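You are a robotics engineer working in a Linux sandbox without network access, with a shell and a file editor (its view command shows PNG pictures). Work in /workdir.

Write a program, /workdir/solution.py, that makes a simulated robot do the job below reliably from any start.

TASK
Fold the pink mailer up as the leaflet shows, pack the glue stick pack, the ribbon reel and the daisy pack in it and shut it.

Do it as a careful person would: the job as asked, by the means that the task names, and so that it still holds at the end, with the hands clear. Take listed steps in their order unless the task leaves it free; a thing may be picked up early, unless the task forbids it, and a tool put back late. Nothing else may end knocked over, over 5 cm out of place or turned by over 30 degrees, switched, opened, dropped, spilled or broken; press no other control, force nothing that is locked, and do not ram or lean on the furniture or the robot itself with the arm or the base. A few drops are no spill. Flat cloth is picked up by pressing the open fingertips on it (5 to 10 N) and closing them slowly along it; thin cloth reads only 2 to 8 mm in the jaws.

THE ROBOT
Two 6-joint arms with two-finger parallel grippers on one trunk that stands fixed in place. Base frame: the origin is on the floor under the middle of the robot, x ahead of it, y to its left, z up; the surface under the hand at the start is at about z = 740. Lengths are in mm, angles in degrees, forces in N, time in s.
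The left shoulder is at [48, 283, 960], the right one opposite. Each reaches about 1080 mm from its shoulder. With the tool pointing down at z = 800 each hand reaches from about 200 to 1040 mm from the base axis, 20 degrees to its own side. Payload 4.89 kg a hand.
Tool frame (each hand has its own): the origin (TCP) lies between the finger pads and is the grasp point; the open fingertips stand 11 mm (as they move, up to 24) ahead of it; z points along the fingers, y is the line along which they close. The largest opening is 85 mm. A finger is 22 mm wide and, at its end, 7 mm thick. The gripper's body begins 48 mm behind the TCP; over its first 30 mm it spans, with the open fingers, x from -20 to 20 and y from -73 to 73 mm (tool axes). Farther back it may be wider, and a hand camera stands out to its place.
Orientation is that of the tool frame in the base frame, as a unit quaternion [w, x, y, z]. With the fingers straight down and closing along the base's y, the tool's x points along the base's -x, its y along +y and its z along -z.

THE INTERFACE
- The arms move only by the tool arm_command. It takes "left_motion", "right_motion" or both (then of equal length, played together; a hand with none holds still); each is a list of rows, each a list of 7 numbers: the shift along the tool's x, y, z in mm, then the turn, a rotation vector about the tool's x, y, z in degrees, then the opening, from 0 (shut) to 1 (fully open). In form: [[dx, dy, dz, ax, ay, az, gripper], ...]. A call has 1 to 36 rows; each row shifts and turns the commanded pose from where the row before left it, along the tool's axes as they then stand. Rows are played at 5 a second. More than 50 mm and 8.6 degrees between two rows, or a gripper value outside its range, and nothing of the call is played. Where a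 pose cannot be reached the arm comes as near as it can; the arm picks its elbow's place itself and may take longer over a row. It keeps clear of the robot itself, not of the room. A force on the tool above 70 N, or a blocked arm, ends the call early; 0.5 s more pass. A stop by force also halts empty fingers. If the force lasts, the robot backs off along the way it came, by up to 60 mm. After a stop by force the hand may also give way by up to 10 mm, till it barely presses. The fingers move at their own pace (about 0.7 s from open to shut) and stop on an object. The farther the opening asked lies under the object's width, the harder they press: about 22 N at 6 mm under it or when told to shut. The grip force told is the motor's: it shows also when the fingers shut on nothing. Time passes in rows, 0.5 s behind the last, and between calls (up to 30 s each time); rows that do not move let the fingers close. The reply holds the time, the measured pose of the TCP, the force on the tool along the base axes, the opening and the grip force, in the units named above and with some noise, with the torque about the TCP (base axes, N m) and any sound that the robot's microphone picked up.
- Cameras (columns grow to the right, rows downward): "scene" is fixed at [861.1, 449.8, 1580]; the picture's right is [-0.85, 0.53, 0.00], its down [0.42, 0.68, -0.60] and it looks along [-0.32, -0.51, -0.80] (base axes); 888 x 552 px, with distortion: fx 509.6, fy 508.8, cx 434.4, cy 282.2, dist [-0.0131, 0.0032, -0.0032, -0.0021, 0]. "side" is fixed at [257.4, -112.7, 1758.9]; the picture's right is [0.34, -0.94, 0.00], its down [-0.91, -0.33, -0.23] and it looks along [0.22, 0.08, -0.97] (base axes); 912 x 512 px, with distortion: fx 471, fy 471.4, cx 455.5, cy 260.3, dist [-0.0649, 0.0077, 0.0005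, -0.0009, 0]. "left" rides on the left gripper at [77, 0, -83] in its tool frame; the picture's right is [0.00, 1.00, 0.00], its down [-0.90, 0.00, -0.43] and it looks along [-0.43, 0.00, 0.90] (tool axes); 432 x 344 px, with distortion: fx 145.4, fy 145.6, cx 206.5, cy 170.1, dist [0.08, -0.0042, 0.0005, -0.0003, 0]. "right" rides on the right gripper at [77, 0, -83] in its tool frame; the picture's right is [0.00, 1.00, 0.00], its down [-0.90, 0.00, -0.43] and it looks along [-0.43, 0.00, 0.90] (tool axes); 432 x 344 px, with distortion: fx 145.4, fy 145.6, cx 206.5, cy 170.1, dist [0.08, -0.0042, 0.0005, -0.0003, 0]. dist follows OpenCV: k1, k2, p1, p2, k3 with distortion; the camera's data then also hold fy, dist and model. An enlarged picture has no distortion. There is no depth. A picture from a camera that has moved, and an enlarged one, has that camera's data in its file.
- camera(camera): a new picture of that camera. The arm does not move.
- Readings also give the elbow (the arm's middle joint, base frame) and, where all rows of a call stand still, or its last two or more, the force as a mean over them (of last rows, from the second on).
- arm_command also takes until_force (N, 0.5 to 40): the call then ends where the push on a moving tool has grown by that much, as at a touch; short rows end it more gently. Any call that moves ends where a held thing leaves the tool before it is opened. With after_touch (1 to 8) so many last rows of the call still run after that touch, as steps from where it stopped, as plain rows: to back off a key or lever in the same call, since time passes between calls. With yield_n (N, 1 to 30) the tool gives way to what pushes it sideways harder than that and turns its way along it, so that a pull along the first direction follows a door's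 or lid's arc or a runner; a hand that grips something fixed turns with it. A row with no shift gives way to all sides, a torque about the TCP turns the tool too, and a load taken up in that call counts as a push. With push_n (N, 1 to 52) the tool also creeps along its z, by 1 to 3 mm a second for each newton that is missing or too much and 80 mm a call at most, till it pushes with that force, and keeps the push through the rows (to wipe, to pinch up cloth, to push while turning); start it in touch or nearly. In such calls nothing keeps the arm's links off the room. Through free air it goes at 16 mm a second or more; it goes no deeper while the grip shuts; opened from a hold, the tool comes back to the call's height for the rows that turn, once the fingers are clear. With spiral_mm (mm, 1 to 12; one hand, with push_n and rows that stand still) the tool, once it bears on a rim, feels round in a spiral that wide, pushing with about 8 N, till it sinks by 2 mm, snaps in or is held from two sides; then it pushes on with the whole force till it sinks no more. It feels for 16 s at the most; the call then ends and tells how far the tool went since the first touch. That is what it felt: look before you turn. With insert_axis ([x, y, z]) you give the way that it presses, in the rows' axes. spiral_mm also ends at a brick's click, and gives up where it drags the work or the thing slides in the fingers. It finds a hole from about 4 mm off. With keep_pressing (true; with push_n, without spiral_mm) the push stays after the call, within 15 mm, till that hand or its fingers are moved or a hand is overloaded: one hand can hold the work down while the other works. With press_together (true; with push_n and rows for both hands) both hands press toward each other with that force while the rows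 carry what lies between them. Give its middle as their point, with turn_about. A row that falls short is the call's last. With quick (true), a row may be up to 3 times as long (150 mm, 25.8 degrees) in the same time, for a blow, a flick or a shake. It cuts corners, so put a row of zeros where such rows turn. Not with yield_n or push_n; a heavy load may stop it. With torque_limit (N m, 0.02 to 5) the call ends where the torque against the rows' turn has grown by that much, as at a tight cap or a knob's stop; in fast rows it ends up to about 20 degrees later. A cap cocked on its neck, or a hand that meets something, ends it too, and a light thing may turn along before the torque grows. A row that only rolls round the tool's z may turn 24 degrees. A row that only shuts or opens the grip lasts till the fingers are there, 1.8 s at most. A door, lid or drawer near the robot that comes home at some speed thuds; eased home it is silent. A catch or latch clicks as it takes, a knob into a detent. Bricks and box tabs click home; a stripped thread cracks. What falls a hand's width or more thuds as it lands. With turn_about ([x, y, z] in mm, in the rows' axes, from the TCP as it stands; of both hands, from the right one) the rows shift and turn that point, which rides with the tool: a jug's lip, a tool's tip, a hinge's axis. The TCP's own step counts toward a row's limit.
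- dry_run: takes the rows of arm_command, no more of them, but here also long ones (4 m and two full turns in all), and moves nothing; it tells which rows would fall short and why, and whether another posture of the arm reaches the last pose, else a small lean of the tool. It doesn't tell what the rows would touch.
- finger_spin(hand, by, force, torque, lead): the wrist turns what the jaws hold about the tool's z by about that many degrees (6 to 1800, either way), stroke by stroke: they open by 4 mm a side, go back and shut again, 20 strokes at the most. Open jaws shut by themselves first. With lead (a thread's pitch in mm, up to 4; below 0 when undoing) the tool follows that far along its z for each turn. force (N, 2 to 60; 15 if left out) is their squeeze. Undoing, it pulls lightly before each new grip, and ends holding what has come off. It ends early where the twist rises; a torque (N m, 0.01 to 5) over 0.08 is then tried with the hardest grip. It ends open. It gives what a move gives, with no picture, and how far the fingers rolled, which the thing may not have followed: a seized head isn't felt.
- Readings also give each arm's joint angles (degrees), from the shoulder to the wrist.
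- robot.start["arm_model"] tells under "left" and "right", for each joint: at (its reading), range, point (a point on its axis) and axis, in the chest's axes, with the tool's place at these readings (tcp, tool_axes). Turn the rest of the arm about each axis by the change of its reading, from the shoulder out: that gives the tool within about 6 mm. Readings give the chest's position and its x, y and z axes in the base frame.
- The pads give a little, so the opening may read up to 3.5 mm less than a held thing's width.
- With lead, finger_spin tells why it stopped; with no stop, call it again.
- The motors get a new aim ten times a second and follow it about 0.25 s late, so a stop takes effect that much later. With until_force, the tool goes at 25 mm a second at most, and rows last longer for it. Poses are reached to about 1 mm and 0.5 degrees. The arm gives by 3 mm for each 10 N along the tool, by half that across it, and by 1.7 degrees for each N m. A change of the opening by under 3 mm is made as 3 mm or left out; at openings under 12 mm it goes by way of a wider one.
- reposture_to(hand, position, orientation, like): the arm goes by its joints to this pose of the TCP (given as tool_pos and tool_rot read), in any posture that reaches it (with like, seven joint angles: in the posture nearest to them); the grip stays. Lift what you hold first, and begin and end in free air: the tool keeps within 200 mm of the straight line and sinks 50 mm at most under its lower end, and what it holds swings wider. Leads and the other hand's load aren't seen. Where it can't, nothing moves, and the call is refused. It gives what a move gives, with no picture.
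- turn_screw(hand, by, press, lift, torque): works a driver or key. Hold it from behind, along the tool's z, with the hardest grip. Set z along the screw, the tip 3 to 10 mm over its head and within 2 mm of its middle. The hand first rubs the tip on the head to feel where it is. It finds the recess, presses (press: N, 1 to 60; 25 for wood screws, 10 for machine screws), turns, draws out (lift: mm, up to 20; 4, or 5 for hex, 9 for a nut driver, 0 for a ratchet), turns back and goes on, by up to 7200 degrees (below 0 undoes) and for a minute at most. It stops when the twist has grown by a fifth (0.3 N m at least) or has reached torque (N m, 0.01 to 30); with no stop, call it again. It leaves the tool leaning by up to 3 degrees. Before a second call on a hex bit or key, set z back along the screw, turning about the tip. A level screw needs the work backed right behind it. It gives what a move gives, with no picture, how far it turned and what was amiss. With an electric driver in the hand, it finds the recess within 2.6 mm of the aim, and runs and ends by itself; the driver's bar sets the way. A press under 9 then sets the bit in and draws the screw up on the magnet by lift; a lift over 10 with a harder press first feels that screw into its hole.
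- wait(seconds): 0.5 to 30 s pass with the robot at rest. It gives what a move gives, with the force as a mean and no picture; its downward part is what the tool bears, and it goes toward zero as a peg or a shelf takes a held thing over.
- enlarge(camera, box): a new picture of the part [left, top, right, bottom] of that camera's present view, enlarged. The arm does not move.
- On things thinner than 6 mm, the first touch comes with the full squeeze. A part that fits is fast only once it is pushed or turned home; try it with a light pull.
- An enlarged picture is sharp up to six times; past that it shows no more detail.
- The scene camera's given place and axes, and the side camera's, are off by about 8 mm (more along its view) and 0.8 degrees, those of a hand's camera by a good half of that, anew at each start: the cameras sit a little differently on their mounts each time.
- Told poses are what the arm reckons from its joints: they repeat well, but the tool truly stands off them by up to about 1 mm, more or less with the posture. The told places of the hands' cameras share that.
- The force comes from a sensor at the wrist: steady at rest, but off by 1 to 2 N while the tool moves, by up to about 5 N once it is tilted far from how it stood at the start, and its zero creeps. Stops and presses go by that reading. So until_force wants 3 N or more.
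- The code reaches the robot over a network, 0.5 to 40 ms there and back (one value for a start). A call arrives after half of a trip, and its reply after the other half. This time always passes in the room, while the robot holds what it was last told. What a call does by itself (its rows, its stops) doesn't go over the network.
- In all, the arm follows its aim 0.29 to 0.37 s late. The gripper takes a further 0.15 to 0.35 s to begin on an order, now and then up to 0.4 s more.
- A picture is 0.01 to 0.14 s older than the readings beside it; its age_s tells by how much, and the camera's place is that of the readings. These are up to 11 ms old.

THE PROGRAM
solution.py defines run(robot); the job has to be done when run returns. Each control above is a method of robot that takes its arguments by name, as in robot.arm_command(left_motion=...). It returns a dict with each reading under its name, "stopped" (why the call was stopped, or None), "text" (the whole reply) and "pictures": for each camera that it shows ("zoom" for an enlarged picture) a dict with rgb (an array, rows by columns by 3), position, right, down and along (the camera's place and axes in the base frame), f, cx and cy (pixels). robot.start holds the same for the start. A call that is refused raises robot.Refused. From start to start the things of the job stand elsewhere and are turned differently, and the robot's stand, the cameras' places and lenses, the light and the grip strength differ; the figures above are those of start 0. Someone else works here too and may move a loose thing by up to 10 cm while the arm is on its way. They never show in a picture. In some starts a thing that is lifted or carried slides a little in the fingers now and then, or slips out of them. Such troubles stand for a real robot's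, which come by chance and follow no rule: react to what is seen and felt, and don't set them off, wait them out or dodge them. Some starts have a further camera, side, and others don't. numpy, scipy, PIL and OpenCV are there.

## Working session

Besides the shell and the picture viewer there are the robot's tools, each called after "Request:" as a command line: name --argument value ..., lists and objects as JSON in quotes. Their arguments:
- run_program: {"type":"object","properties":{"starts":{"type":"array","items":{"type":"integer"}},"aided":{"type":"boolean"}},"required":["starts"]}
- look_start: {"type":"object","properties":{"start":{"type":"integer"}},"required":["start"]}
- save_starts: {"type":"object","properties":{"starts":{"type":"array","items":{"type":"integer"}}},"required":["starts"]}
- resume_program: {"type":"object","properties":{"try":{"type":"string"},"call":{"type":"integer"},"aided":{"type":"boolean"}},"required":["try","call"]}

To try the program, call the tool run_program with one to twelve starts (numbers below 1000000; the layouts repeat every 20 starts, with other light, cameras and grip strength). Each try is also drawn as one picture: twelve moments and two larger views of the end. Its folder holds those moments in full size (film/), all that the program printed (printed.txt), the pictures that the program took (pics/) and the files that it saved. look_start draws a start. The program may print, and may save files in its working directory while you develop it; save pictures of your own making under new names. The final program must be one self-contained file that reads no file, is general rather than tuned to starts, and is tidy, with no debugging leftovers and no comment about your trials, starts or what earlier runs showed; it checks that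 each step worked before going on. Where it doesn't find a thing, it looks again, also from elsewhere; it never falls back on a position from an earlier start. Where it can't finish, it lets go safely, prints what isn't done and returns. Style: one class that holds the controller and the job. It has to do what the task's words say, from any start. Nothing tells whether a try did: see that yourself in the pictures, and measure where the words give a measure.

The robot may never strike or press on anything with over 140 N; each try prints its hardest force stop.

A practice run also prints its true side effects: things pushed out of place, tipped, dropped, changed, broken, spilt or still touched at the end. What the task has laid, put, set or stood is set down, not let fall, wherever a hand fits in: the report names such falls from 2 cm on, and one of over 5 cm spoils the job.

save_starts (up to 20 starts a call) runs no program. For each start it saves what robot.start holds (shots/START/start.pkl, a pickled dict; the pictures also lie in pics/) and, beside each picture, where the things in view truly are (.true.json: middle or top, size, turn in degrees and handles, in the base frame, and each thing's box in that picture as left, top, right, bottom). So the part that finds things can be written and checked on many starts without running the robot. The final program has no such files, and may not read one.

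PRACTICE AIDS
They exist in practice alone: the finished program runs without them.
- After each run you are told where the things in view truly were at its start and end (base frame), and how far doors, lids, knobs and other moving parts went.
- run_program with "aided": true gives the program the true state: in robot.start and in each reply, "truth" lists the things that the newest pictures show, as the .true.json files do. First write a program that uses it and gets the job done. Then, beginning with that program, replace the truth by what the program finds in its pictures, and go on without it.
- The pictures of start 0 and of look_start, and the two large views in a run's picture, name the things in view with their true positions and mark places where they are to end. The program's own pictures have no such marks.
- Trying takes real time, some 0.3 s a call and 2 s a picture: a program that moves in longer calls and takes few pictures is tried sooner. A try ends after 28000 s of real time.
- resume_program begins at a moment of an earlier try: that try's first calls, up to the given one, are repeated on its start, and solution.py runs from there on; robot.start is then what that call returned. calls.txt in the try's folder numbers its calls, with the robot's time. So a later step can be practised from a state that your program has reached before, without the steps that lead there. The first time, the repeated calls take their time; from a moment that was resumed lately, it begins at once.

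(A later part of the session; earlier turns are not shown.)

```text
truly, at the start (base frame, mm): pink mailer middle [491.0, -43.0, 741.0], turned -107.0 degrees; glue stick pack middle [477.0, 254.0, 748.0], turned -17.0 degrees; pink mailer inside top [495.0, -44.0, 743.0], turned -107.0 degrees; ribbon reel middle [428.0, -323.0, 749.0], turned -149.0 degrees; daisy pack middle [660.0, -399.0, 749.0], turned 12.0 degrees; pink mailer left wall top middle [539.0, 115.0, 741.0], turned to 0.0 degrees (shut 90.0, open 0.0); pink mailer left inner wall middle [548.0, 147.0, 741.0], turned to 0.0 degrees (shut 90.0, open 0.0); pink mailer left outer wall middle [528.0, 81.0, 741.0], turned to -0.0 degrees (shut 90.0, open 0.0); pink mailer left back ear middle [609.0, 47.0, 741.0], turned to 0.0 degrees (shut 90.0, open 0.0); pink mailer left front ear middle [443.0, 97.0, 741.0], turned to -0.0 degrees (shut 90.0, open 0.0); pink mailer left lid wing middle [690.0, 12.0, 741.0], turned to 0.0 degrees (shut 90.0, open 0.0); pink mailer back wall middle [575.0, -69.0, 741.0], turned to -0.0 degrees (shut 90.0, open 0.0); pink mailer front wall middle [407.0, -18.0, 741.0], turned to 0.0 degrees (shut 90.0, open 0.0); pink mailer right inner wall middle [433.0, -234.0, 741.0], turned to 0.0 degrees (shut 90.0, open 0.0); pink mailer lid middle [658.0, -94.0, 741.0], turned to -0.0 degrees (shut 90.0, open 0.0); pink mailer right lid wing middle [626.0, -199.0, 741.0], turned to 0.0 degrees (shut 90.0, open 0.0)
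truly, at the end (base frame, mm): pink mailer middle [456.0, -266.0, 758.0], turned -84.0 degrees; glue stick pack middle [441.0, 295.0, 748.0], turned -16.0 degrees; pink mailer inside top [461.0, -265.0, 759.0], turned -84.0 degrees; ribbon reel middle [429.0, -323.0, 749.0], turned -148.0 degrees; daisy pack middle [680.0, -426.0, 749.0], turned 12.0 degrees; pink mailer right inner wall middle [487.0, -375.0, 825.0], turned to 44.4 degrees (shut 90.0, open 0.0); pink mailer right front ear middle [424.0, -367.0, 809.0], turned to 86.5 degrees (shut 90.0, open 0.0); pink mailer right lid wing middle [571.0, -366.0, 849.0], turned to 0.0 degrees (shut 90.0, open 0.0); pink mailer right wall top middle [485.0, -403.0, 806.0], turned to 54.7 degrees (shut 90.0, open 0.0); pink mailer tuck flap middle [594.0, -254.0, 925.0], turned to -1.0 degrees (shut 90.0, open 0.0); pink mailer right outer wall middle [476.0, -384.0, 780.0], turned to 49.8 degrees (shut 90.0, open 0.0); pink mailer lid middle [559.0, -256.0, 851.0], turned to -0.9 degrees (shut 90.0, open 0.0); pink mailer right back ear middle [510.0, -357.0, 779.0], turned to 87.5 degrees (shut 90.0, open 0.0); pink mailer front wall middle [390.0, -274.0, 802.0], turned to 51.5 degrees (shut 90.0, open 0.0); pink mailer back wall middle [523.0, -259.0, 772.0], turned to 81.7 degrees (shut 90.0, open 0.0); pink mailer left lid wing middle [547.0, -147.0, 853.0], turned to 0.1 degrees (shut 90.0, open 0.0)
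truly, parts that move: pink mailer left wall top turns from 90 (shut) to 0 (open) degrees: 0 at the start, 0 to 0.9 on the way, 0.9 at the end; pink mailer left inner wall turns from 90 (shut) to 0 (open) degrees: 0 at the start, 0 to 1 on the way, 1 at the end; pink mailer left outer wall turns from 90 (shut) to 0 (open) degrees: -0 at the start, -1.2 to 1.4 on the way, -0.8 at the end; pink mailer left back ear turns from 90 (shut) to 0 (open) degrees: 0 at the start, -53.9 to 0.2 on the way, -24.6 at the end; pink mailer left front ear turns from 90 (shut) to 0 (open) degrees: -0 at the start, -0 to 0.9 on the way, 0.4 at the end; pink mailer left lid wing turns from 90 (shut) to 0 (open) degrees: 0 at the start, 0 to 0.2 on the way, 0.1 at the end; pink mailer back wall turns from 90 (shut) to 0 (open) degrees: -0 at the start, -0.2 to 154.7 on the way, 81.7 at the end; pink mailer front wall turns from 90 (shut) to 0 (open) degrees: 0 at the start, 0 to 89.3 on the way, 51.5 at the end
Trouble: the right wall is not between the fingers
Trouble: the mailer does not look as it should
Trouble: the mailer does not look as it should
Stopped: too many attempts failed. Not done: the first side wall, the second side wall, the walls' tops, the tuck flap, packing the glue stick pack, packing the ribbon reel, packing the daisy pack, shutting the lid.

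start 237: the program ran to its end; ended at 639 s after 340 calls; force stops 1, the hardest at 98 N; side effects: none; picture: runs/056_start237/film.png
truly, at the start (base frame, mm): pink mailer middle [581.0, 112.0, 741.0], turned -64.0 degrees; glue stick pack middle [634.0, 417.0, 748.0], turned -84.0 degrees; pink mailer inside top [584.0, 114.0, 743.0], turned -64.0 degrees; ribbon reel middle [527.0, -158.0, 749.0], turned -65.0 degrees; daisy pack middle [657.0, -224.0, 749.0], turned -34.0 degrees; pink mailer right inner wall middle [668.0, -67.0, 741.0], turned to 0.0 degrees (shut 90.0, open 0.0); pink mailer left inner wall middle [494.0, 291.0, 741.0], turned to 0.0 degrees (shut 90.0, open 0.0); pink mailer left wall top middle [509.0, 260.0, 741.0], turned to 0.0 degrees (shut 90.0, open 0.0); pink mailer left back ear middle [607.0, 258.0, 741.0], turned to 0.0 degrees (shut 90.0, open 0.0); pink mailer right wall top middle [653.0, -36.0, 741.0], turned to 0.0 degrees (shut 90.0, open 0.0); pink mailer left outer wall middle [524.0, 229.0, 741.0], turned to -0.0 degrees (shut 90.0, open 0.0); pink mailer right front ear middle [555.0, -34.0, 741.0], turned to -0.0 degrees (shut 90.0, open 0.0); pink mailer left lid wing middle [690.0, 287.0, 741.0], turned to 0.0 degrees (shut 90.0, open 0.0); pink mailer right outer wall middle [638.0, -5.0, 741.0], turned to -0.0 degrees (shut 90.0, open 0.0); pink mailer left front ear middle [451.0, 182.0, 741.0], turned to -0.0 degrees (shut 90.0, open 0.0); pink mailer back wall middle [660.0, 150.0, 741.0], turned to -0.0 degrees (shut 90.0, open 0.0)
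truly, at the end (base frame, mm): pink mailer left wall top middle [593.0, 97.0, 805.0], turned to 87.6 degrees (shut 90.0, open 0.0); pink mailer right wall top middle [594.0, -94.0, 805.0], turned to 88.2 degrees (shut 90.0, open 0.0); pink mailer left outer wall middle [593.0, 100.0, 773.0], turned to 89.6 degrees (shut 90.0, open 0.0); pink mailer right outer wall middle [594.0, -97.0, 773.0], turned to 89.6 degrees (shut 90.0, open 0.0); pink mailer left inner wall middle [593.0, 93.0, 774.0], turned to 91.7 degrees (shut 90.0, open 0.0); pink mailer right inner wall middle [594.0, -90.0, 774.0], turned to 91.2 degrees (shut 90.0, open 0.0); pink mailer right lid wing middle [595.0, -86.0, 779.0], turned to 89.0 degrees (shut 90.0, open 0.0)
truly, parts that move: pink mailer right inner wall turns from 90 (shut) to 0 (open) degrees: 0 at the start, 0 to 110.6 on the way, 91.2 at the end; pink mailer left inner wall turns from 90 (shut) to 0 (open) degrees: 0 at the start, 0 to 109.3 on the way, 91.7 at the end; pink mailer left wall top turns from 90 (shut) to 0 (open) degrees: 0 at the start, 0 to 98.7 on the way, 87.6 at the end; pink mailer left back ear turns from 90 (shut) to 0 (open) degrees: 0 at the start, -55.4 to 157 on the way, 89.5 at the end; pink mailer right wall top turns from 90 (shut) to 0 (open) degrees: 0 at the start, 0 to 99.5 on the way, 88.2 at the end; pink mailer left outer wall turns from 90 (shut) to 0 (open) degrees: -0 at the start, -0 to 90.4 on the way, 89.6 at the end; pink mailer right front ear turns from 90 (shut) to 0 (open) degrees: -0 at the start, -0 to 163.4 on the way, 89.5 at the end; pink mailer left lid wing turns from 90 (shut) to 0 (open) degrees: 0 at the start, 0 to 95.8 on the way, 89 at the end
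Trouble: the right wall is not between the fingers
Trouble while withdrawing: stopped in row 2 (left hand): the force on the tool passed its limit at 98 N (the readings are from after the stop); the commanded pose is now the measured one
The mailer is folded, packed and shut.

start 238: the program ran to its end; ended at 545 s after 296 calls; force stops 0; side effects: none; picture: runs/056_start238/film.png
truly, at the start (base frame, mm): pink mailer middle [673.0, 109.0, 741.0], turned 24.0 degrees; glue stick pack middle [554.0, 516.0, 748.0], turned -17.0 degrees; pink mailer inside top [671.0, 112.0, 743.0], turned 24.0 degrees; ribbon reel middle [574.0, -320.0, 749.0], turned -141.0 degrees; daisy pack middle [609.0, -175.0, 749.0], turned 130.0 degrees; pink mailer right lid wing middle [702.0, 313.0, 741.0], turned to 0.0 degrees (shut 90.0, open 0.0); pink mailer tuck flap middle [568.0, 344.0, 741.0], turned to -0.0 degrees (shut 90.0, open 0.0); pink mailer lid middle [601.0, 268.0, 741.0], turned to -0.0 degrees (shut 90.0, open 0.0); pink mailer right back ear middle [747.0, 237.0, 741.0], turned to 0.0 degrees (shut 90.0, open 0.0); pink mailer left front ear middle [599.0, -19.0, 741.0], turned to -0.0 degrees (shut 90.0, open 0.0); pink mailer back wall middle [637.0, 189.0, 741.0], turned to -0.0 degrees (shut 90.0, open 0.0); pink mailer left inner wall middle [491.0, 27.0, 741.0], turned to 0.0 degrees (shut 90.0, open 0.0); pink mailer left wall top middle [522.0, 41.0, 741.0], turned to -0.0 degrees (shut 90.0, open 0.0); pink mailer left outer wall middle [554.0, 56.0, 741.0], turned to -0.0 degrees (shut 90.0, open 0.0); pink mailer right outer wall middle [791.0, 162.0, 741.0], turned to -0.0 degrees (shut 90.0, open 0.0); pink mailer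 left lid wing middle [501.0, 223.0, 741.0], turned to 0.0 degrees (shut 90.0, open 0.0)
truly, at the end (base frame, mm): pink mailer left wall top middle [594.0, 99.0, 805.0], turned to 86.4 degrees (shut 90.0, open 0.0); pink mailer right wall top middle [592.0, -92.0, 805.0], turned to 88.1 degrees (shut 90.0, open 0.0); pink mailer left outer wall middle [594.0, 102.0, 773.0], turned to 89.6 degrees (shut 90.0, open 0.0); pink mailer right outer wall middle [592.0, -95.0, 773.0], turned to 89.6 degrees (shut 90.0, open 0.0); pink mailer left inner wall middle [594.0, 95.0, 774.0], turned to 93.0 degrees (shut 90.0, open 0.0); pink mailer left lid wing middle [595.0, 91.0, 779.0], turned to 89.0 degrees (shut 90.0, open 0.0); pink mailer right inner wall middle [592.0, -88.0, 774.0], turned to 91.3 degrees (shut 90.0, open 0.0); pink mailer right lid wing middle [593.0, -84.0, 779.0], turned to 89.0 degrees (shut 90.0, open 0.0); pink mailer front wall middle [536.0, 4.0, 773.0], turned to 89.3 degrees (shut 90.0, open 0.0); pink mailer tuck flap middle [539.0, 4.0, 772.0], turned to 88.2 degrees (shut 90.0, open 0.0); pink mailer lid middle [593.0, 3.0, 802.0], turned to 91.4 degrees (shut 90.0, open 0.0)
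truly, parts that move: pink mailer right lid wing turns from 90 (shut) to 0 (open) degrees: 0 at the start, -5.7 to 94.3 on the way, 89 at the end; pink mailer tuck flap turns from 90 (shut) to 0 (open) degrees: -0 at the start, -5.3 to 126.2 on the way, 88.2 at the end; pink mailer lid turns from 90 (shut) to 0 (open) degrees: -0 at the start, -51 to 91.4 on the way, 91.4 at the end; pink mailer right back ear turns from 90 (shut) to 0 (open) degrees: 0 at the start, -53.1 to 159.5 on the way, 89.5 at the end; pink mailer left front ear turns from 90 (shut) to 0 (open) degrees: -0 at the start, -0 to 163.9 on the way, 89.5 at the end; pink mailer back wall turns from 90 (shut) to 0 (open) degrees: -0 at the start, -0.2 to 154.4 on the way, 91 at the end; pink mailer left inner wall turns from 90 (shut) to 0 (open) degrees: 0 at the start, 0 to 110.6 on the way, 93 at the end; pink mailer left wall top turns from 90 (shut) to 0 (open) degrees: -0 at the start, -0 to 97.4 on the way, 86.4 at the end
The mailer is folded, packed and shut.

start 239: the program ran to its end; ended at 682 s after 377 calls; force stops 0; side effects: none; picture: runs/056_start239/film.png
truly, at the start (base frame, mm): pink mailer middle [677.0, 47.0, 741.0], turned -72.0 degrees; glue stick pack middle [687.0, 349.0, 748.0], turned 138.0 degrees; pink mailer inside top [681.0, 48.0, 743.0], turned -72.0 degrees; ribbon reel middle [729.0, -264.0, 749.0], turned 59.0 degrees; daisy pack middle [937.0, -144.0, 749.0], turned 165.0 degrees; pink mailer left inner wall middle [614.0, 236.0, 741.0], turned to 0.0 degrees (shut 90.0, open 0.0); pink mailer left wall top middle [625.0, 203.0, 741.0], turned to 0.0 degrees (shut 90.0, open 0.0); pink mailer left front ear middle [557.0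, 133.0, 741.0], turned to -0.0 degrees (shut 90.0, open 0.0); pink mailer left outer wall middle [636.0, 170.0, 741.0], turned to -0.0 degrees (shut 90.0, open 0.0); pink mailer right inner wall middle [740.0, -142.0, 741.0], turned to 0.0 degrees (shut 90.0, open 0.0); pink mailer right front ear middle [632.0, -95.0, 741.0], turned to -0.0 degrees (shut 90.0, open 0.0); pink mailer right wall top middle [729.0, -110.0, 741.0], turned to 0.0 degrees (shut 90.0, open 0.0); pink mailer left back ear middle [721.0, 188.0, 741.0], turned to 0.0 degrees (shut 90.0, open 0.0); pink mailer right outer wall middle [718.0, -77.0, 741.0], turned to -0.0 degrees (shut 90.0, open 0.0); pink mailer front wall middle [594.0, 19.0, 741.0], turned to 0.0 degrees (shut 90.0, open 0.0); pink mailer right back ear middle [797.0, -40.0, 741.0], turned to 0.0 degrees (shut 90.0, open 0.0)
truly, at the end (base frame, mm): pink mailer middle [614.0, 1.0, 741.0], turned -90.0 degrees; pink mailer left wall top middle [613.0, 96.0, 805.0], turned to 83.8 degrees (shut 90.0, open 0.0); pink mailer right wall top middle [615.0, -94.0, 805.0], turned to 88.5 degrees (shut 90.0, open 0.0); pink mailer left outer wall middle [613.0, 99.0, 773.0], turned to 89.6 degrees (shut 90.0, open 0.0); pink mailer right outer wall middle [615.0, -98.0, 773.0], turned to 89.6 degrees (shut 90.0, open 0.0); pink mailer left inner wall middle [613.0, 92.0, 774.0], turned to 95.6 degrees (shut 90.0, open 0.0); pink mailer left lid wing middle [614.0, 88.0, 779.0], turned to 89.0 degrees (shut 90.0, open 0.0); pink mailer right inner wall middle [615.0, -91.0, 774.0], turned to 90.8 degrees (shut 90.0, open 0.0); pink mailer right lid wing middle [615.0, -87.0, 779.0], turned to 89.0 degrees (shut 90.0, open 0.0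)
truly, parts that move: pink mailer left inner wall turns from 90 (shut) to 0 (open) degrees: 0 at the start, 0 to 111 on the way, 95.6 at the end; pink mailer left wall top turns from 90 (shut) to 0 (open) degrees: 0 at the start, 0 to 98.3 on the way, 83.8 at the end; pink mailer left front ear turns from 90 (shut) to 0 (open) degrees: -0 at the start, -0 to 162.6 on the way, 89.5 at the end; pink mailer left outer wall turns from 90 (shut) to 0 (open) degrees: -0 at the start, -0.6 to 90.4 on the way, 89.6 at the end; pink mailer right inner wall turns from 90 (shut) to 0 (open) degrees: 0 at the start, 0 to 109.1 on the way, 90.8 at the end; pink mailer right front ear turns from 90 (shut) to 0 (open) degrees: -0 at the start, -0 to 163.8 on the way, 89.5 at the end; pink mailer right wall top turns from 90 (shut) to 0 (open) degrees: 0 at the start, 0 to 98.9 on the way, 88.5 at the end; pink mailer left back ear turns from 90 (shut) to 0 (open) degrees: 0 at the start, -56.1 to 160.4 on the way, 89.5 at the end
Trouble: the daisy pack slipped from the fingers
The mailer is folded, packed and shut.

start 226: the program ran to its end; ended at 555 s after 296 calls; force stops 0; side effects: none; picture: runs/056_start226/film.png
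truly, at the start (base frame, mm): pink mailer middle [710.0, 9.0, 741.0], turned -154.0 degrees; glue stick pack middle [769.0, 208.0, 748.0], turned 13.0 degrees; pink mailer inside top [711.0, 6.0, 743.0], turned -154.0 degrees; ribbon reel middle [660.0, -504.0, 749.0], turned 114.0 degrees; daisy pack middle [709.0, -311.0, 749.0], turned 2.0 degrees; pink mailer front wall middle [671.0, 88.0, 741.0], turned to 0.0 degrees (shut 90.0, open 0.0); pink mailer right lid wing middle [688.0, -196.0, 741.0], turned to 0.0 degrees (shut 90.0, open 0.0); pink mailer right front ear middle [564.0, 34.0, 741.0], turned to -0.0 degrees (shut 90.0, open 0.0); pink mailer left front ear middle [779.0, 140.0, 741.0], turned to -0.0 degrees (shut 90.0, open 0.0); pink mailer right back ear middle [640.0, -121.0, 741.0], turned to 0.0 degrees (shut 90.0, open 0.0); pink mailer tuck flap middle [823.0, -221.0, 741.0], turned to -0.0 degrees (shut 90.0, open 0.0); pink mailer right outer wall middle [593.0, -48.0, 741.0], turned to -0.0 degrees (shut 90.0, open 0.0); pink mailer left outer wall middle [826.0, 67.0, 741.0], turned to -0.0 degrees (shut 90.0, open 0.0); pink mailer lid middle [787.0, -147.0, 741.0], turned to -0.0 degrees (shut 90.0, open 0.0); pink mailer right wall top middle [562.0, -63.0, 741.0], turned to -0.0 degrees (shut 90.0, open 0.0); pink mailer left wall top middle [858.0, 82.0, 741.0], turned to 0.0 degrees (shut 90.0, open 0.0)
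truly, at the end (base frame, mm): pink mailer right wall top middle [599.0, -97.0, 805.0], turned to 87.2 degrees (shut 90.0, open 0.0); pink mailer left wall top middle [606.0, 93.0, 805.0], turned to 86.8 degrees (shut 90.0, open 0.0); pink mailer right outer wall middle [599.0, -100.0, 773.0], turned to 89.6 degrees (shut 90.0, open 0.0); pink mailer right inner wall middle [600.0, -93.0, 774.0], turned to 92.1 degrees (shut 90.0, open 0.0); pink mailer left outer wall middle [606.0, 97.0, 773.0], turned to 89.6 degrees (shut 90.0, open 0.0); pink mailer right lid wing middle [601.0, -89.0, 779.0], turned to 89.0 degrees (shut 90.0, open 0.0); pink mailer left inner wall middle [606.0, 90.0, 774.0], turned to 92.5 degrees (shut 90.0, open 0.0); pink mailer left lid wing middle [607.0, 85.0, 779.0], turned to 89.0 degrees (shut 90.0, open 0.0)
truly, parts that move: pink mailer front wall turns from 90 (shut) to 0 (open) degrees: 0 at the start, 0 to 90 on the way, 89.3 at the end; pink mailer right lid wing turns from 90 (shut) to 0 (open) degrees: 0 at the start, 0 to 96.9 on the way, 89 at the end; pink mailer right front ear turns from 90 (shut) to 0 (open) degrees: -0 at the start, -0 to 162.3 on the way, 89.5 at the end; pink mailer left front ear turns from 90 (shut) to 0 (open) degrees: -0 at the start, -0 to 164.1 on the way, 89.5 at the end; pink mailer right back ear turns from 90 (shut) to 0 (open) degrees: 0 at the start, -56.7 to 157.6 on the way, 89.5 at the end; pink mailer tuck flap turns from 90 (shut) to 0 (open) degrees: -0 at the start, -2.2 to 123 on the way, 88.3 at the end; pink mailer right outer wall turns from 90 (shut) to 0 (open) degrees: -0 at the start, -2.1 to 90.4 on the way, 89.6 at the end; pink mailer left outer wall turns from 90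 (shut) to 0 (open) degrees: -0 at the start, -0 to 90.4 on the way, 89.6 at the end
The mailer is folded, packed and shut.

start 251: the program ran to its end; ended at 629 s after 344 calls; force stops 0; side effects: none; picture: runs/056_start251/film.png
truly, at the start (base frame, mm): pink mailer middle [476.0, -42.0, 741.0], turned -75.0 degrees; glue stick pack middle [611.0, 252.0, 748.0], turned -122.0 degrees; pink mailer inside top [480.0, -41.0, 743.0], turned -75.0 degrees; ribbon reel middle [659.0, -211.0, 749.0], turned 132.0 degrees; daisy pack middle [559.0, -356.0, 749.0], turned 24.0 degrees; pink mailer right inner wall middle [528.0, -234.0, 741.0], turned to 0.0 degrees (shut 90.0, open 0.0); pink mailer right wall top middle [519.0, -201.0, 741.0], turned to 0.0 degrees (shut 90.0, open 0.0); pink mailer right outer wall middle [510.0, -168.0, 741.0], turned to -0.0 degrees (shut 90.0, open 0.0); pink mailer left back ear middle [528.0, 96.0, 741.0], turned to 0.0 degrees (shut 90.0, open 0.0); pink mailer left lid wing middle [616.0, 110.0, 741.0], turned to 0.0 degrees (shut 90.0, open 0.0); pink mailer right front ear middle [424.0, -181.0, 741.0], turned to -0.0 degrees (shut 90.0, open 0.0); pink mailer right back ear middle [591.0, -135.0, 741.0], turned to 0.0 degrees (shut 90.0, open 0.0); pink mailer left wall top middle [433.0, 117.0, 741.0], turned to 0.0 degrees (shut 90.0, open 0.0); pink mailer left outer wall middle [442.0, 83.0, 741.0], turned to -0.0 degrees (shut 90.0, open 0.0); pink mailer left inner wall middle [424.0, 150.0, 741.0], turned to 0.0 degrees (shut 90.0, open 0.0); pink mailer back wall middle [561.0, -19.0, 741.0], turned to -0.0 degrees (shut 90.0, open 0.0)
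truly, at the end (base frame, mm): pink mailer middle [643.0, -9.0, 741.0], turned -92.0 degrees; ribbon reel middle [634.0, 21.0, 768.0], turned 115.0 degrees; daisy pack middle [633.0, -43.0, 768.0], turned -3.0 degrees; pink mailer right wall top middle [640.0, -104.0, 805.0], turned to 85.6 degrees (shut 90.0, open 0.0); pink mailer right lid wing middle [636.0, -97.0, 811.0], turned to 88.4 degrees (shut 90.0, open 0.0); pink mailer left wall top middle [645.0, 86.0, 805.0], turned to 86.9 degrees (shut 90.0, open 0.0); pink mailer left lid wing middle [641.0, 79.0, 811.0], turned to 88.3 degrees (shut 90.0, open 0.0); pink mailer right outer wall middle [640.0, -108.0, 773.0], turned to 89.6 degrees (shut 90.0, open 0.0); pink mailer left outer wall middle [645.0, 89.0, 773.0], turned to 89.6 degrees (shut 90.0, open 0.0); pink mailer tuck flap middle [577.0, -7.0, 844.0], turned to 56.3 degrees (shut 90.0, open 0.0)
truly, parts that move: pink mailer right inner wall turns from 90 (shut) to 0 (open) degrees: 0 at the start, 0 to 105.7 on the way, 93.7 at the end; pink mailer right wall top turns from 90 (shut) to 0 (open) degrees: 0 at the start, 0 to 85.9 on the way, 85.6 at the end; pink mailer right outer wall turns from 90 (shut) to 0 (open) degrees: -0 at the start, -0 to 90.4 on the way, 89.6 at the end; pink mailer left back ear turns from 90 (shut) to 0 (open) degrees: 0 at the start, -59 to 159.1 on the way, 89.5 at the end; pink mailer left lid wing turns from 90 (shut) to 0 (open) degrees: 0 at the start, -0.2 to 93.5 on the way, 88.3 at the end; pink mailer right front ear turns from 90 (shut) to 0 (open) degrees: -0 at the start, -0 to 160.7 on the way, 89.5 at the end; pink mailer right back ear turns from 90 (shut) to 0 (open) degrees: 0 at the start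, -59 to 158.7 on the way, 89.5 at the end; pink mailer left wall top turns from 90 (shut) to 0 (open) degrees: 0 at the start, 0 to 98.9 on the way, 86.9 at the end
Trouble: the tuck flap did not go in
Trouble: the tuck flap did not go in
Trouble: the tuck flap did not go in
Stopped: too many attempts failed. Not done: shutting the lid.
```

```bash
cd /workdir; for s in 221 236 222 237; do echo "=== $s"; grep -B14 -A4 -m1 "PRINT Trouble" runs/056_start$s/log.txt | cut -c1-200; done
```

```text
=== 221
[122] fold_side:1161 |l -257,-5,20 box -1,1,3,0d,t1
[123] fold_side:1162 |r 55,-81,89 F-1,-4,-0 w2.8 box -1,0,72,1d,t1 FW=34 RBE=-29
[124] fold_side:1165 |l -213,-5,19 box -1,0,72,1d,t1
[125] fold_side:1166 |r 55,-57,33 w2.8 box 0,0,3,0d,t1 FW=90 LIW=5 LOW=10 LWT=5 RBE=-26
[126] fold_side:1167 |l -148,-5,71 w42.0 box 0,0,4,0d,t1 LOW=64
[127] fold_side:1171 |l -92,-4,69 F-3,0,1 w42.8 box 2,0,2,0d,t1 LBE=91 LIW=11 LOW=90 LWT=23
[128] fold_side:1173 |l -78,-4,50 F-1,-1,5 w44.8 box 1,1,2,0d LIW=18 LWT=94
[129] seat_wall:1179 |l -83,-4,28 F7,-6,29 e13 w39.6 box 0,1,2,0d BW=86 LBE=89 LIW=63 LWT=98
[130] seat_wall:1182 |l -87,-4,28 F23,-5,26 e14 w40.4 box -3,1,2,0d
[131] seat_wall:1182 |l -88,-4,29 F21,-2,15 e10 w39.2 box -4,1,2,0d
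[132] seat_wall:1182 |l -87,-5,11 F22,-3,16 e10 w51.6 box -6,1,2,0d
     * {'stopped in row 2 (left hand)': 'the held thing left the tool'}
[133] seat_wall:1182 |l -89,-6,20 F3,-1,0 w46.8 box -7,0,2,1d LIW=65
[134] seat_wall:1182 |l -91,-5,20 F14,-2,9 e6 w46.8 box -9,1,2,0d
PRINT Trouble: the left wall is not between the fingers
[135] let_go:1366 |l -91,-5,20 e6 w46.8 |r 46,-56,33 e3 w26.0 box -9,1,2,0d LWT=96
[136] let_go:1367 |l -96,-5,86 w46.8 |r 68,-56,100 w26.0 box -15,-0,67,0d
     * {'stopped in row 6 (left hand)': 'the held thing left the tool'}
[137] stand_by:933 |l -187,-52,168 w9.2 |r 136,-76,159 box -88,-51,140,-5d,t9 BW=84 FW=82 LIW=111 LWT=69 ROW=-4
=== 236
[115] fold_side:1165 |r 214,-5,20 F2,-1,2 box -2,-1,72,-1d,t1
[116] fold_side:1166 |l -56,-56,33 w2.9 box -3,1,3,-1d,t1 FW=89 LBE=-25 RIW=5 ROW=10 RWT=6
[117] fold_side:1167 |r 148,-6,71 F4,-0,1 w42.8 box -2,1,4,0d,t1 ROW=63
[118] fold_side:1171 |r 92,-5,70 F6,0,4 w43.9 box -4,1,3,0d,t1 RBE=91 RIW=11 ROW=90 RWT=21
[119] fold_side:1173 |r 77,-5,50 F-0,0,4 e2 w45.4 box -4,1,2,0d RIW=16 RWT=95
[120] seat_wall:1179 |r 82,-5,24 F-12,-3,15 e9 w43.9 box -1,2,2,0d BW=86 RBE=89 RIW=63 RWT=98
[121] seat_wall:1182 |r 87,-6,22 F-24,-3,12 e10 w45.4 box 4,2,2,-1d,t1
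[122] seat_wall:1182 |r 88,-6,29 F-19,-3,13 e9 w41.0 box 4,2,2,-1d
     * {'stopped in row 4 (right hand)': 'the held thing left the tool'}
[123] seat_wall:1182 |r 88,-7,9 F-23,-3,9 w54.0 box 5,1,2,-1d
[124] seat_wall:1182 |r 91,-6,8 F-14,-3,8 e5 w54.4 box 8,2,3,-1d,t1
     * {'stopped in row 2 (right hand)': 'the held thing left the tool'}
[125] seat_wall:1182 |r 91,-6,18 w48.2 box 9,2,2,-1d
[126] seat_wall:1182 |r 93,-5,18 F-9,-1,4 e3 w48.2 box 10,3,2,-1d
PRINT Trouble: the right wall is not between the fingers
[127] let_go:1366 |l -43,-54,33 w25.9 |r 93,-5,18 e3 w47.9 box 11,2,2,-1d
[128] let_go:1367 |l -64,-56,100 w25.9 |r 95,-5,85 w47.9 box 13,2,69,-1d
     * {'stopped in row 6 (right hand)': 'the held thing left the tool'}
[129] stand_by:933 |l -100,-67,153 |r 134,-34,154 w14.0 box 51,-41,91,4d,t13 FW=84 RIW=80 RWT=86
=== 222
[111] fold_ears:1132 |r 64,-33,27 box -1,1,3,0d,t1 RFE=165
[112] fold_ears:1134 |r 142,-25,114 box -1,2,3,0d,t1 RFE=91
[113] fold_side:1161 |r 257,-4,19 box -1,2,3,0d,t1
[114] fold_side:1162 |l -56,-81,89 F-0,-1,-6 w2.9 box 0,-0,70,0d,t2 FW=34
[115] fold_side:1165 |r 213,-6,20 box 1,-0,71,0d,t2
[116] fold_side:1166 |l -56,-56,33 F-1,-2,1 w2.9 box 1,1,3,0d,t1 FW=89 LBE=-26 RIW=5 ROW=11 RWT=6
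[117] fold_side:1167 |r 147,-6,71 w42.8 box 0,1,2,0d ROW=66
[118] fold_side:1171 |r 91,-6,69 F4,1,2 w43.9 box -1,1,2,0d RBE=91 RIW=11 ROW=90 RWT=26
[119] fold_side:1173 |r 79,-6,49 F5,1,4 w44.5 box -1,1,2,0d RIW=16 RWT=97
[120] seat_wall:1179 |r 87,-4,20 F2,0,15 e6 w25.6 box -1,1,2,0d RIW=61
[121] seat_wall:1182 |r 91,-4,20 F-7,0,13 e7 w22.3 box 2,1,1,0d RBE=89 RFE=89 RIW=73 RWT=91
[122] seat_wall:1182 |r 93,-5,21 F-3,0,3 e2 w19.6 box 2,1,2,0d RIW=84 RWT=83
[123] seat_wall:1182 |r 92,-4,18 F-0,-8,38 e17 w20.0 box 2,1,2,0d
[124] seat_wall:1182 |r 93,-4,18 F-2,-2,14 e6 w19.3 box 2,1,1,0d RIW=87 RWT=81
PRINT Trouble: the right wall is not between the fingers
[125] let_go:1366 |l -56,-57,33 w25.9 |r 92,-4,19 e6 w25.9 box -3,-0,1,0d FW=82 RIW=106 RWT=73
[126] let_go:1367 |l -74,-56,100 w25.9 |r 95,-6,83 w25.9 box -3,-0,1,0d
[127] stand_by:933 |l -374,-148,237 |r 368,-149,238 box -3,-0,1,0d
[128] look_around:633 |l -132,59,309 w85.1 |r 128,60,309 w84.8 box -3,-0,1,0d
=== 237
[160] fold_side:1165 |r 214,-6,20 box -5,-1,27,1d,t12
[161] fold_side:1166 |l -95,-5,14 w9.2 box 0,-1,8,1d,t1 RIW=4 ROW=9 RWT=5
[162] fold_side:1167 |r 147,-5,71 w42.3 box -1,0,9,1d,t1 ROW=64
[163] fold_side:1171 |r 92,-5,69 w43.5 box -2,-1,5,1d,t1 RBE=90 RIW=10 ROW=90 RWT=30
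[164] fold_side:1173 |r 79,-5,50 F2,1,4 w45.6 box -2,-1,4,1d,t1 RIW=14 RWT=100
[165] seat_wall:1179 |r 83,-5,24 F-10,-1,16 e9 w44.4 box 0,-1,4,1d,t2 RIW=60
[166] seat_wall:1182 |r 88,-5,23 F-20,-0,14 e10 w44.4 box 3,-1,4,1d,t2 RIW=63 RWT=98
[167] seat_wall:1182 |r 89,-5,28 F-16,-1,12 e8 w40.5 box 4,-1,4,1d,t2
     * {'stopped in row 3 (right hand)': 'the held thing left the tool'}
[168] seat_wall:1182 |r 88,-5,9 F-20,1,8 w54.4 box 5,-1,4,1d,t1
[169] seat_wall:1182 |r 92,-5,9 F-14,-0,8 e4 w54.7 box 8,-1,4,1d,t2
     * {'stopped in row 2 (right hand)': 'the held thing left the tool'}
[170] seat_wall:1182 |r 91,-5,19 w47.6 box 8,-1,4,1d,t1 RIW=65
[171] seat_wall:1182 |r 93,-5,18 F-7,-1,6 e3 w47.6 box 10,-1,4,1d,t1
PRINT Trouble: the right wall is not between the fingers
[172] let_go:1366 |l -84,-5,14 w25.2 |r 93,-5,19 e3 w47.3 box 11,-1,2,1d
[173] let_go:1367 |l -85,-6,84 w25.2 |r 95,-5,86 w47.3 box 14,-1,66,1d,t1
     * {'stopped in row 5 (right hand)': 'the held thing left the tool'}
[174] stand_by:933 |l -100,-31,150 F31,-2,-1 w17.7 |r 102,-29,163 F-31,-3,2 w40.0 box -5,-33,125,1d,t9 RIW=68 RWT=95
```

```bash
cd /workdir; wc -l src/*.py; cat src/d_ctl.py; cat src/f_run.py src/z_dev.py
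```

```text
  213 src/a_geo.py
  198 src/b_vis.py
   70 src/c_goods.py
  146 src/d_ctl.py
  785 src/e_job.py
    4 src/f_run.py
   18 src/x_collect.py
   29 src/x_res.py
   85 src/z_dev.py
 1548 total


class MailerJob:
    """The controller of both arms and the job.

    A waypoint is (TCP position, tool axes, opening) in the base frame.  A step that fails
    raises RuntimeError.
    """

    def __init__(self, robot):
        self.robot = robot
        self.reading = robot.start
        self.aim = {hand: (*self.measured(hand), min(1.0, self.width(hand) / STROKE)) for hand in SIDE}
        self.crept = set()
        self.clicks = 0
        self.errors = {name: np.zeros(6) for name in robot.start["pictures"]}
        self.pose = np.array([620.0, 0.0, 0.0])
        self.angles = {}
        self.goods = {}
        self.near = self.far = self.free = None
        self.holder, self.helper, self.packer = "left", "right", "right"
        self.carried = None
        self.reel = None

    # ------------------------------------------------------------ readings

    def listen(self, reply):
        self.clicks += str(reply.get("heard", "")).count("click")
        return reply

    def take(self, reply):
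        self.reading = self.listen(reply)
        return reply

    def measured(self, hand):
        w, *xyz = self.reading[f"{hand}_tool_rot"]
        return np.array(self.reading[f"{hand}_tool_pos"], float), Rotation.from_quat([*xyz, w]).as_matrix()

    def width(self, hand):
        return self.reading[f"{hand}_width"]

    def force(self, hand):
        return np.array(self.reading.get(f"{hand}_mean force", self.reading[f"{hand}_contact_force"]), float)

    def local(self, point):
        """A point of the base frame in the mailer's frame."""
        return (point - place(self.pose, [0, 0, 0])) @ rot(Z, self.pose[2])

    def tip(self, hand, offset=0):
        """Where the fingertips are, in the mailer's frame."""
        position, axes = self.measured(hand)
        return self.local(position + axes @ (finger_reach(self.width(hand) / STROKE) * Z + offset))

    # ------------------------------------------------------------ motion

    def at(self, tip, axes, opening=0.0, offset=0):
        """The waypoint for a place of the fingertips and tool axes in the mailer's frame."""
        axes = rot(Z, self.pose[2]) @ axes
        return place(self.pose, tip) - axes @ (finger_reach(opening) * Z + offset), axes, opening

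    def shifted(self, hand, shift=0, back=0, opening=None):
        """The hand's aim, shifted in the base frame and drawn back along the fingers."""
        position, axes, now = self.aim[hand]
        return position + shift - back * axes[:, 2], axes, now if opening is None else opening

    def parked(self, hand):
        return np.array([450, 380 * SIDE[hand], 1000.0]), lean(SIDE[hand] * Y, 22, -X), 0.0

    def resync(self, hand):
        self.aim[hand] = (*self.measured(hand), self.aim[hand][2])
        self.crept.discard(hand)

    def move(self, paths, step=40, turn=8, hold=0, **options):
        """Takes hands in straight lines through their waypoints, then holds still for some rows."""
        paths = {hand: path if isinstance(path, list) else [path] for hand, path in paths.items()}
        rows = {hand: [self.aim[hand]] for hand in paths}
        for i in range(max(map(len, paths.values()))):
            legs = {hand: (rows[hand][-1], path[min(i, len(path) - 1)]) for hand, path in paths.items()}
            count = max(steps_between(*leg, step, turn) for leg in legs.values())
            for hand, leg in legs.items():
                rows[hand] += straight(*leg, count)
        hold = max(hold, any(hand in self.crept for hand in paths))
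        rows = {hand: path[1:] + path[-1:] * hold for hand, path in rows.items()}
        done = self.play({hand: path[:36] for hand, path in rows.items()}, options)
        rest = {hand: path[done:] for hand, path in rows.items() if done is not None and path[done:]}
        if rest:
            self.move(rest, 49.5, 8.55, **options)

    def play(self, rows, options):
        """One arm_command.  Gives the number of rows played, or None after a touch that was asked for."""
        motions = {f"{hand}_motion": command_rows(self.aim[hand], path) for hand, path in rows.items()}
        reply = self.take(self.robot.arm_command(**motions, **options))
        count = len(next(iter(rows.values())))
        stopped = reply["stopped"] or next((key for key in reply if "out of reach" in key), None)
        if stopped:
            row = re.search(r"row (\d+)", stopped)
            count = min(count, int(row.group(1))) if row else count
        self.aim.update({hand: path[count - 1] for hand, path in rows.items()})
        if stopped:
            for hand in SIDE:
                self.resync(hand)
            if "held thing left" in stopped:
                if self.carried:
                    raise RuntimeError(f"the {self.carried[1]} slipped from the fingers")
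                return count - 1
            if "until_force" in options and "as much as was asked" in stopped:
                return None
            raise RuntimeError(stopped)
        for hand in rows:
            if "push_n" in options:
                position, axes = self.measured(hand)
                give = axes @ (self.force(hand) @ axes * [0.22, 0.22, 0.33])
                self.aim[hand] = position - give, axes, self.aim[hand][2]
                self.crept.add(hand)
            elif hand in self.crept and np.linalg.norm(self.force(hand)) < 2.5:
                self.resync(hand)
        return count

    def travel(self, paths):
        """Like move, for long ways that end in free air."""
        routes = {}
        for hand, path in paths.items():
            path = path if isinstance(path, list) else [path]
            routes[hand] = [p for leg in zip([self.aim[hand]] + path, path) for p in swung(hand, *leg)]
        self.move(routes, 49, 8.5, 2)
        for hand in paths:
            if np.linalg.norm(self.force(hand)) < 6:
                self.resync(hand)

    def press(self, hand, force, way=-Z, rows=5, **options):
        """Creeps along a direction of the mailer's frame until the hand pushes with this force."""
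        axis = self.aim[hand][1].T @ rot(Z, self.pose[2]) @ unit(way)
        self.play({hand: [self.aim[hand]] * (rows + 1)}, dict(options, push_n=force, insert_axis=axis.tolist()))

    def wait(self, seconds):
        self.take(self.robot.wait(seconds=seconds))

    # ------------------------------------------------------------ looking

    def view(self, name, picture=None):
        picture = picture or self.listen(self.robot.camera(camera=name))["pictures"][name]
        mount = self.measured(name)[1] if name in SIDE else np.eye(3)
        return make_view(name, picture, mount, self.errors[name])

    def look(self):
        return [self.view(name) for name in self.errors]


def run(robot):
    MailerJob(robot).run()


import sys as _sys, time as _time, json as _json, pickle as _pickle
np.set_printoptions(suppress=True, precision=1, linewidth=200)
_log = open("log.txt", "w")
def log(*a):
    _log.write(" ".join(str(x) for x in a) + "\n"); _log.flush()
_print = print
def print(*a):
    log("PRINT", *a); _print(*a)
_Job = MailerJob
def _ab(n): return "".join(w[0] for w in n.split()).upper()
class MailerJob(_Job):
    def __init__(s, robot):
        s.th = {}; s.n = 0; s.was = {}; s.shots = []; s.first = None
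        _Job.__init__(s, robot); s.upd(robot.start)
    def upd(s, r):
        for t in r.get("truth") or []:
            old = s.th.get(t["name"])
            if old and t["name"] in GOODS and np.linalg.norm(np.subtract(old["centre"], t["centre"])) > 15: log("     ~", t["name"], t["centre"], t.get("tilt"))
            s.th[t["name"]] = t
    def take(s, r):
        s.n += 1; s.upd(r)
        extra = {k: v for k, v in r.items() if not any(k.endswith(e) for e in ("tool_pos", "tool_rot", "_force", "mean force", "moment", "width", "angles", "elbow", "z of"))
                 and k not in ("t", "text", "pictures", "truth", "chest position", "chest axes", "stopped", "stops so far") and "still pressing" not in k and "hardest press" not in k}
        if extra: log("     *", str(extra).replace("; the commanded pose is now the measured one", "")[:200])
        return _Job.take(s, r)
    def view(s, name, picture=None):
        if picture is None:
            r = s.listen(s.robot.camera(camera=name)); r.get("heard") and log("     * cam", r["heard"]); s.n += 1; s.upd(r); picture = r["pictures"][name]
        v = _Job.view(s, name, picture)
        s.shots.append(dict(n=s.n, name=name, mount=v["mount"], error=v["error"].copy(), pose=s.pose.copy(), angles=dict(s.angles), truth=dict(s.th), where=s.where()))
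        _pickle.dump(s.shots, open("shots.pkl", "wb"))
        return v
    def where(s):
        f = _sys._getframe(1); o = []
        while f:
            n = f.f_code.co_name
            if n in _Job.__dict__ and n not in ("move", "play", "travel", "press", "take", "view", "look", "run", "__init__", "locate"): o.append(f"{n}:{f.f_lineno}")
            f = f.f_back
        return o[0] if o else ""
    def state(s):
        m = s.th.get("pink mailer")
        if not m: return ""
        c = s.local(np.array(m["centre"], float))
        now = {_ab(n[12:]): round(t["now"]) for n, t in s.th.items() if "now" in t}
        o = f" box {c[0]:.0f},{c[1]:.0f},{c[2]:.0f},{wrap(m['yaw'] - s.pose[2]):.0f}d" + (f",t{m['tilt']}" if m.get("tilt") else "")
        o += "".join(f" {k}={v}" for k, v in sorted(now.items()) if abs(v - s.was.get(k, 0)) > 1)
        s.was.update({k: v for k, v in now.items() if abs(v - s.was.get(k, 0)) > 1})
        return o
    def play(s, rows, options):
        try:
            return _Job.play(s, rows, options)
        finally:
            f = lambda v: ",".join(f"{x:.0f}" for x in v); o = f"[{s.n}] {s.where()}"
            for h in rows:
                F = s.force(h) @ rot(Z, s.pose[2]); e = s.measured(h)[0] - s.aim[h][0]
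                o += f" |{h[0]} {f(s.tip(h))}" + (f" F{f(F)}" if np.linalg.norm(F) > 3 else "") + (f" e{np.linalg.norm(e):.0f}" if np.linalg.norm(e) > 2 else "") + (f" w{s.width(h):.1f}" if s.width(h) > .5 else "")
            log(o + s.state())
    def locate(s, *creases, views=None):
        before = s.pose.copy(); views = views or s.look(); t0 = _time.process_time(); r = "FAIL"
        try:
            r = _Job.locate(s, *creases, views=views); return r
        finally:
            a = agreement(views, s.pose, s.angles); now = {_ab(n[12:]): round(t["now"]) for n, t in s.th.items() if "now" in t}
            log(f"  LOC {s.where()} moved {r if r == 'FAIL' else round(r, 1)} pose", s.pose, f"agree {a[0]} {a[1]:.2f}", {c: round(s.angles.get(c, 0)) for c in creases}, s.state(), f"{_time.process_time() - t0:.0f}s")
    def sight(s, hand, name):
        r = _Job.sight(s, hand, name); t = s.th.get(name)
        log("  SIGHT", name, r, s.goods[name], t and (t["centre"], t["yaw"])); return r
    def peek(s, name):
        global colour_in_box
        f = colour_in_box; got = []
        colour_in_box = lambda *a: (got.append(f(*a)), got[0])[1]
        try: r = _Job.peek(s, name)
        finally: colour_in_box = f
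        log("  PEEK", name, r, 4 * len(got[0]), got[0].mean(0) if len(got[0]) else "", s.goods_state()); return r
    def goods_state(s):
        return " ".join(f"{n[0]}{s.local(np.array(t['centre'], float)).round()}y{wrap(t['yaw'] - s.pose[2]):.0f}t{t.get('tilt')}" for n, t in s.th.items() if n in GOODS)
    def survey(s):
        _Job.survey(s); log("  SURVEY", s.pose, s.near, s.far, s.goods, s.state())
    def run(s):
        t0 = _time.time()
        try: _Job.run(s)
        finally:
            log("END t", s.reading["t"], "real", round(_time.time() - t0))
```

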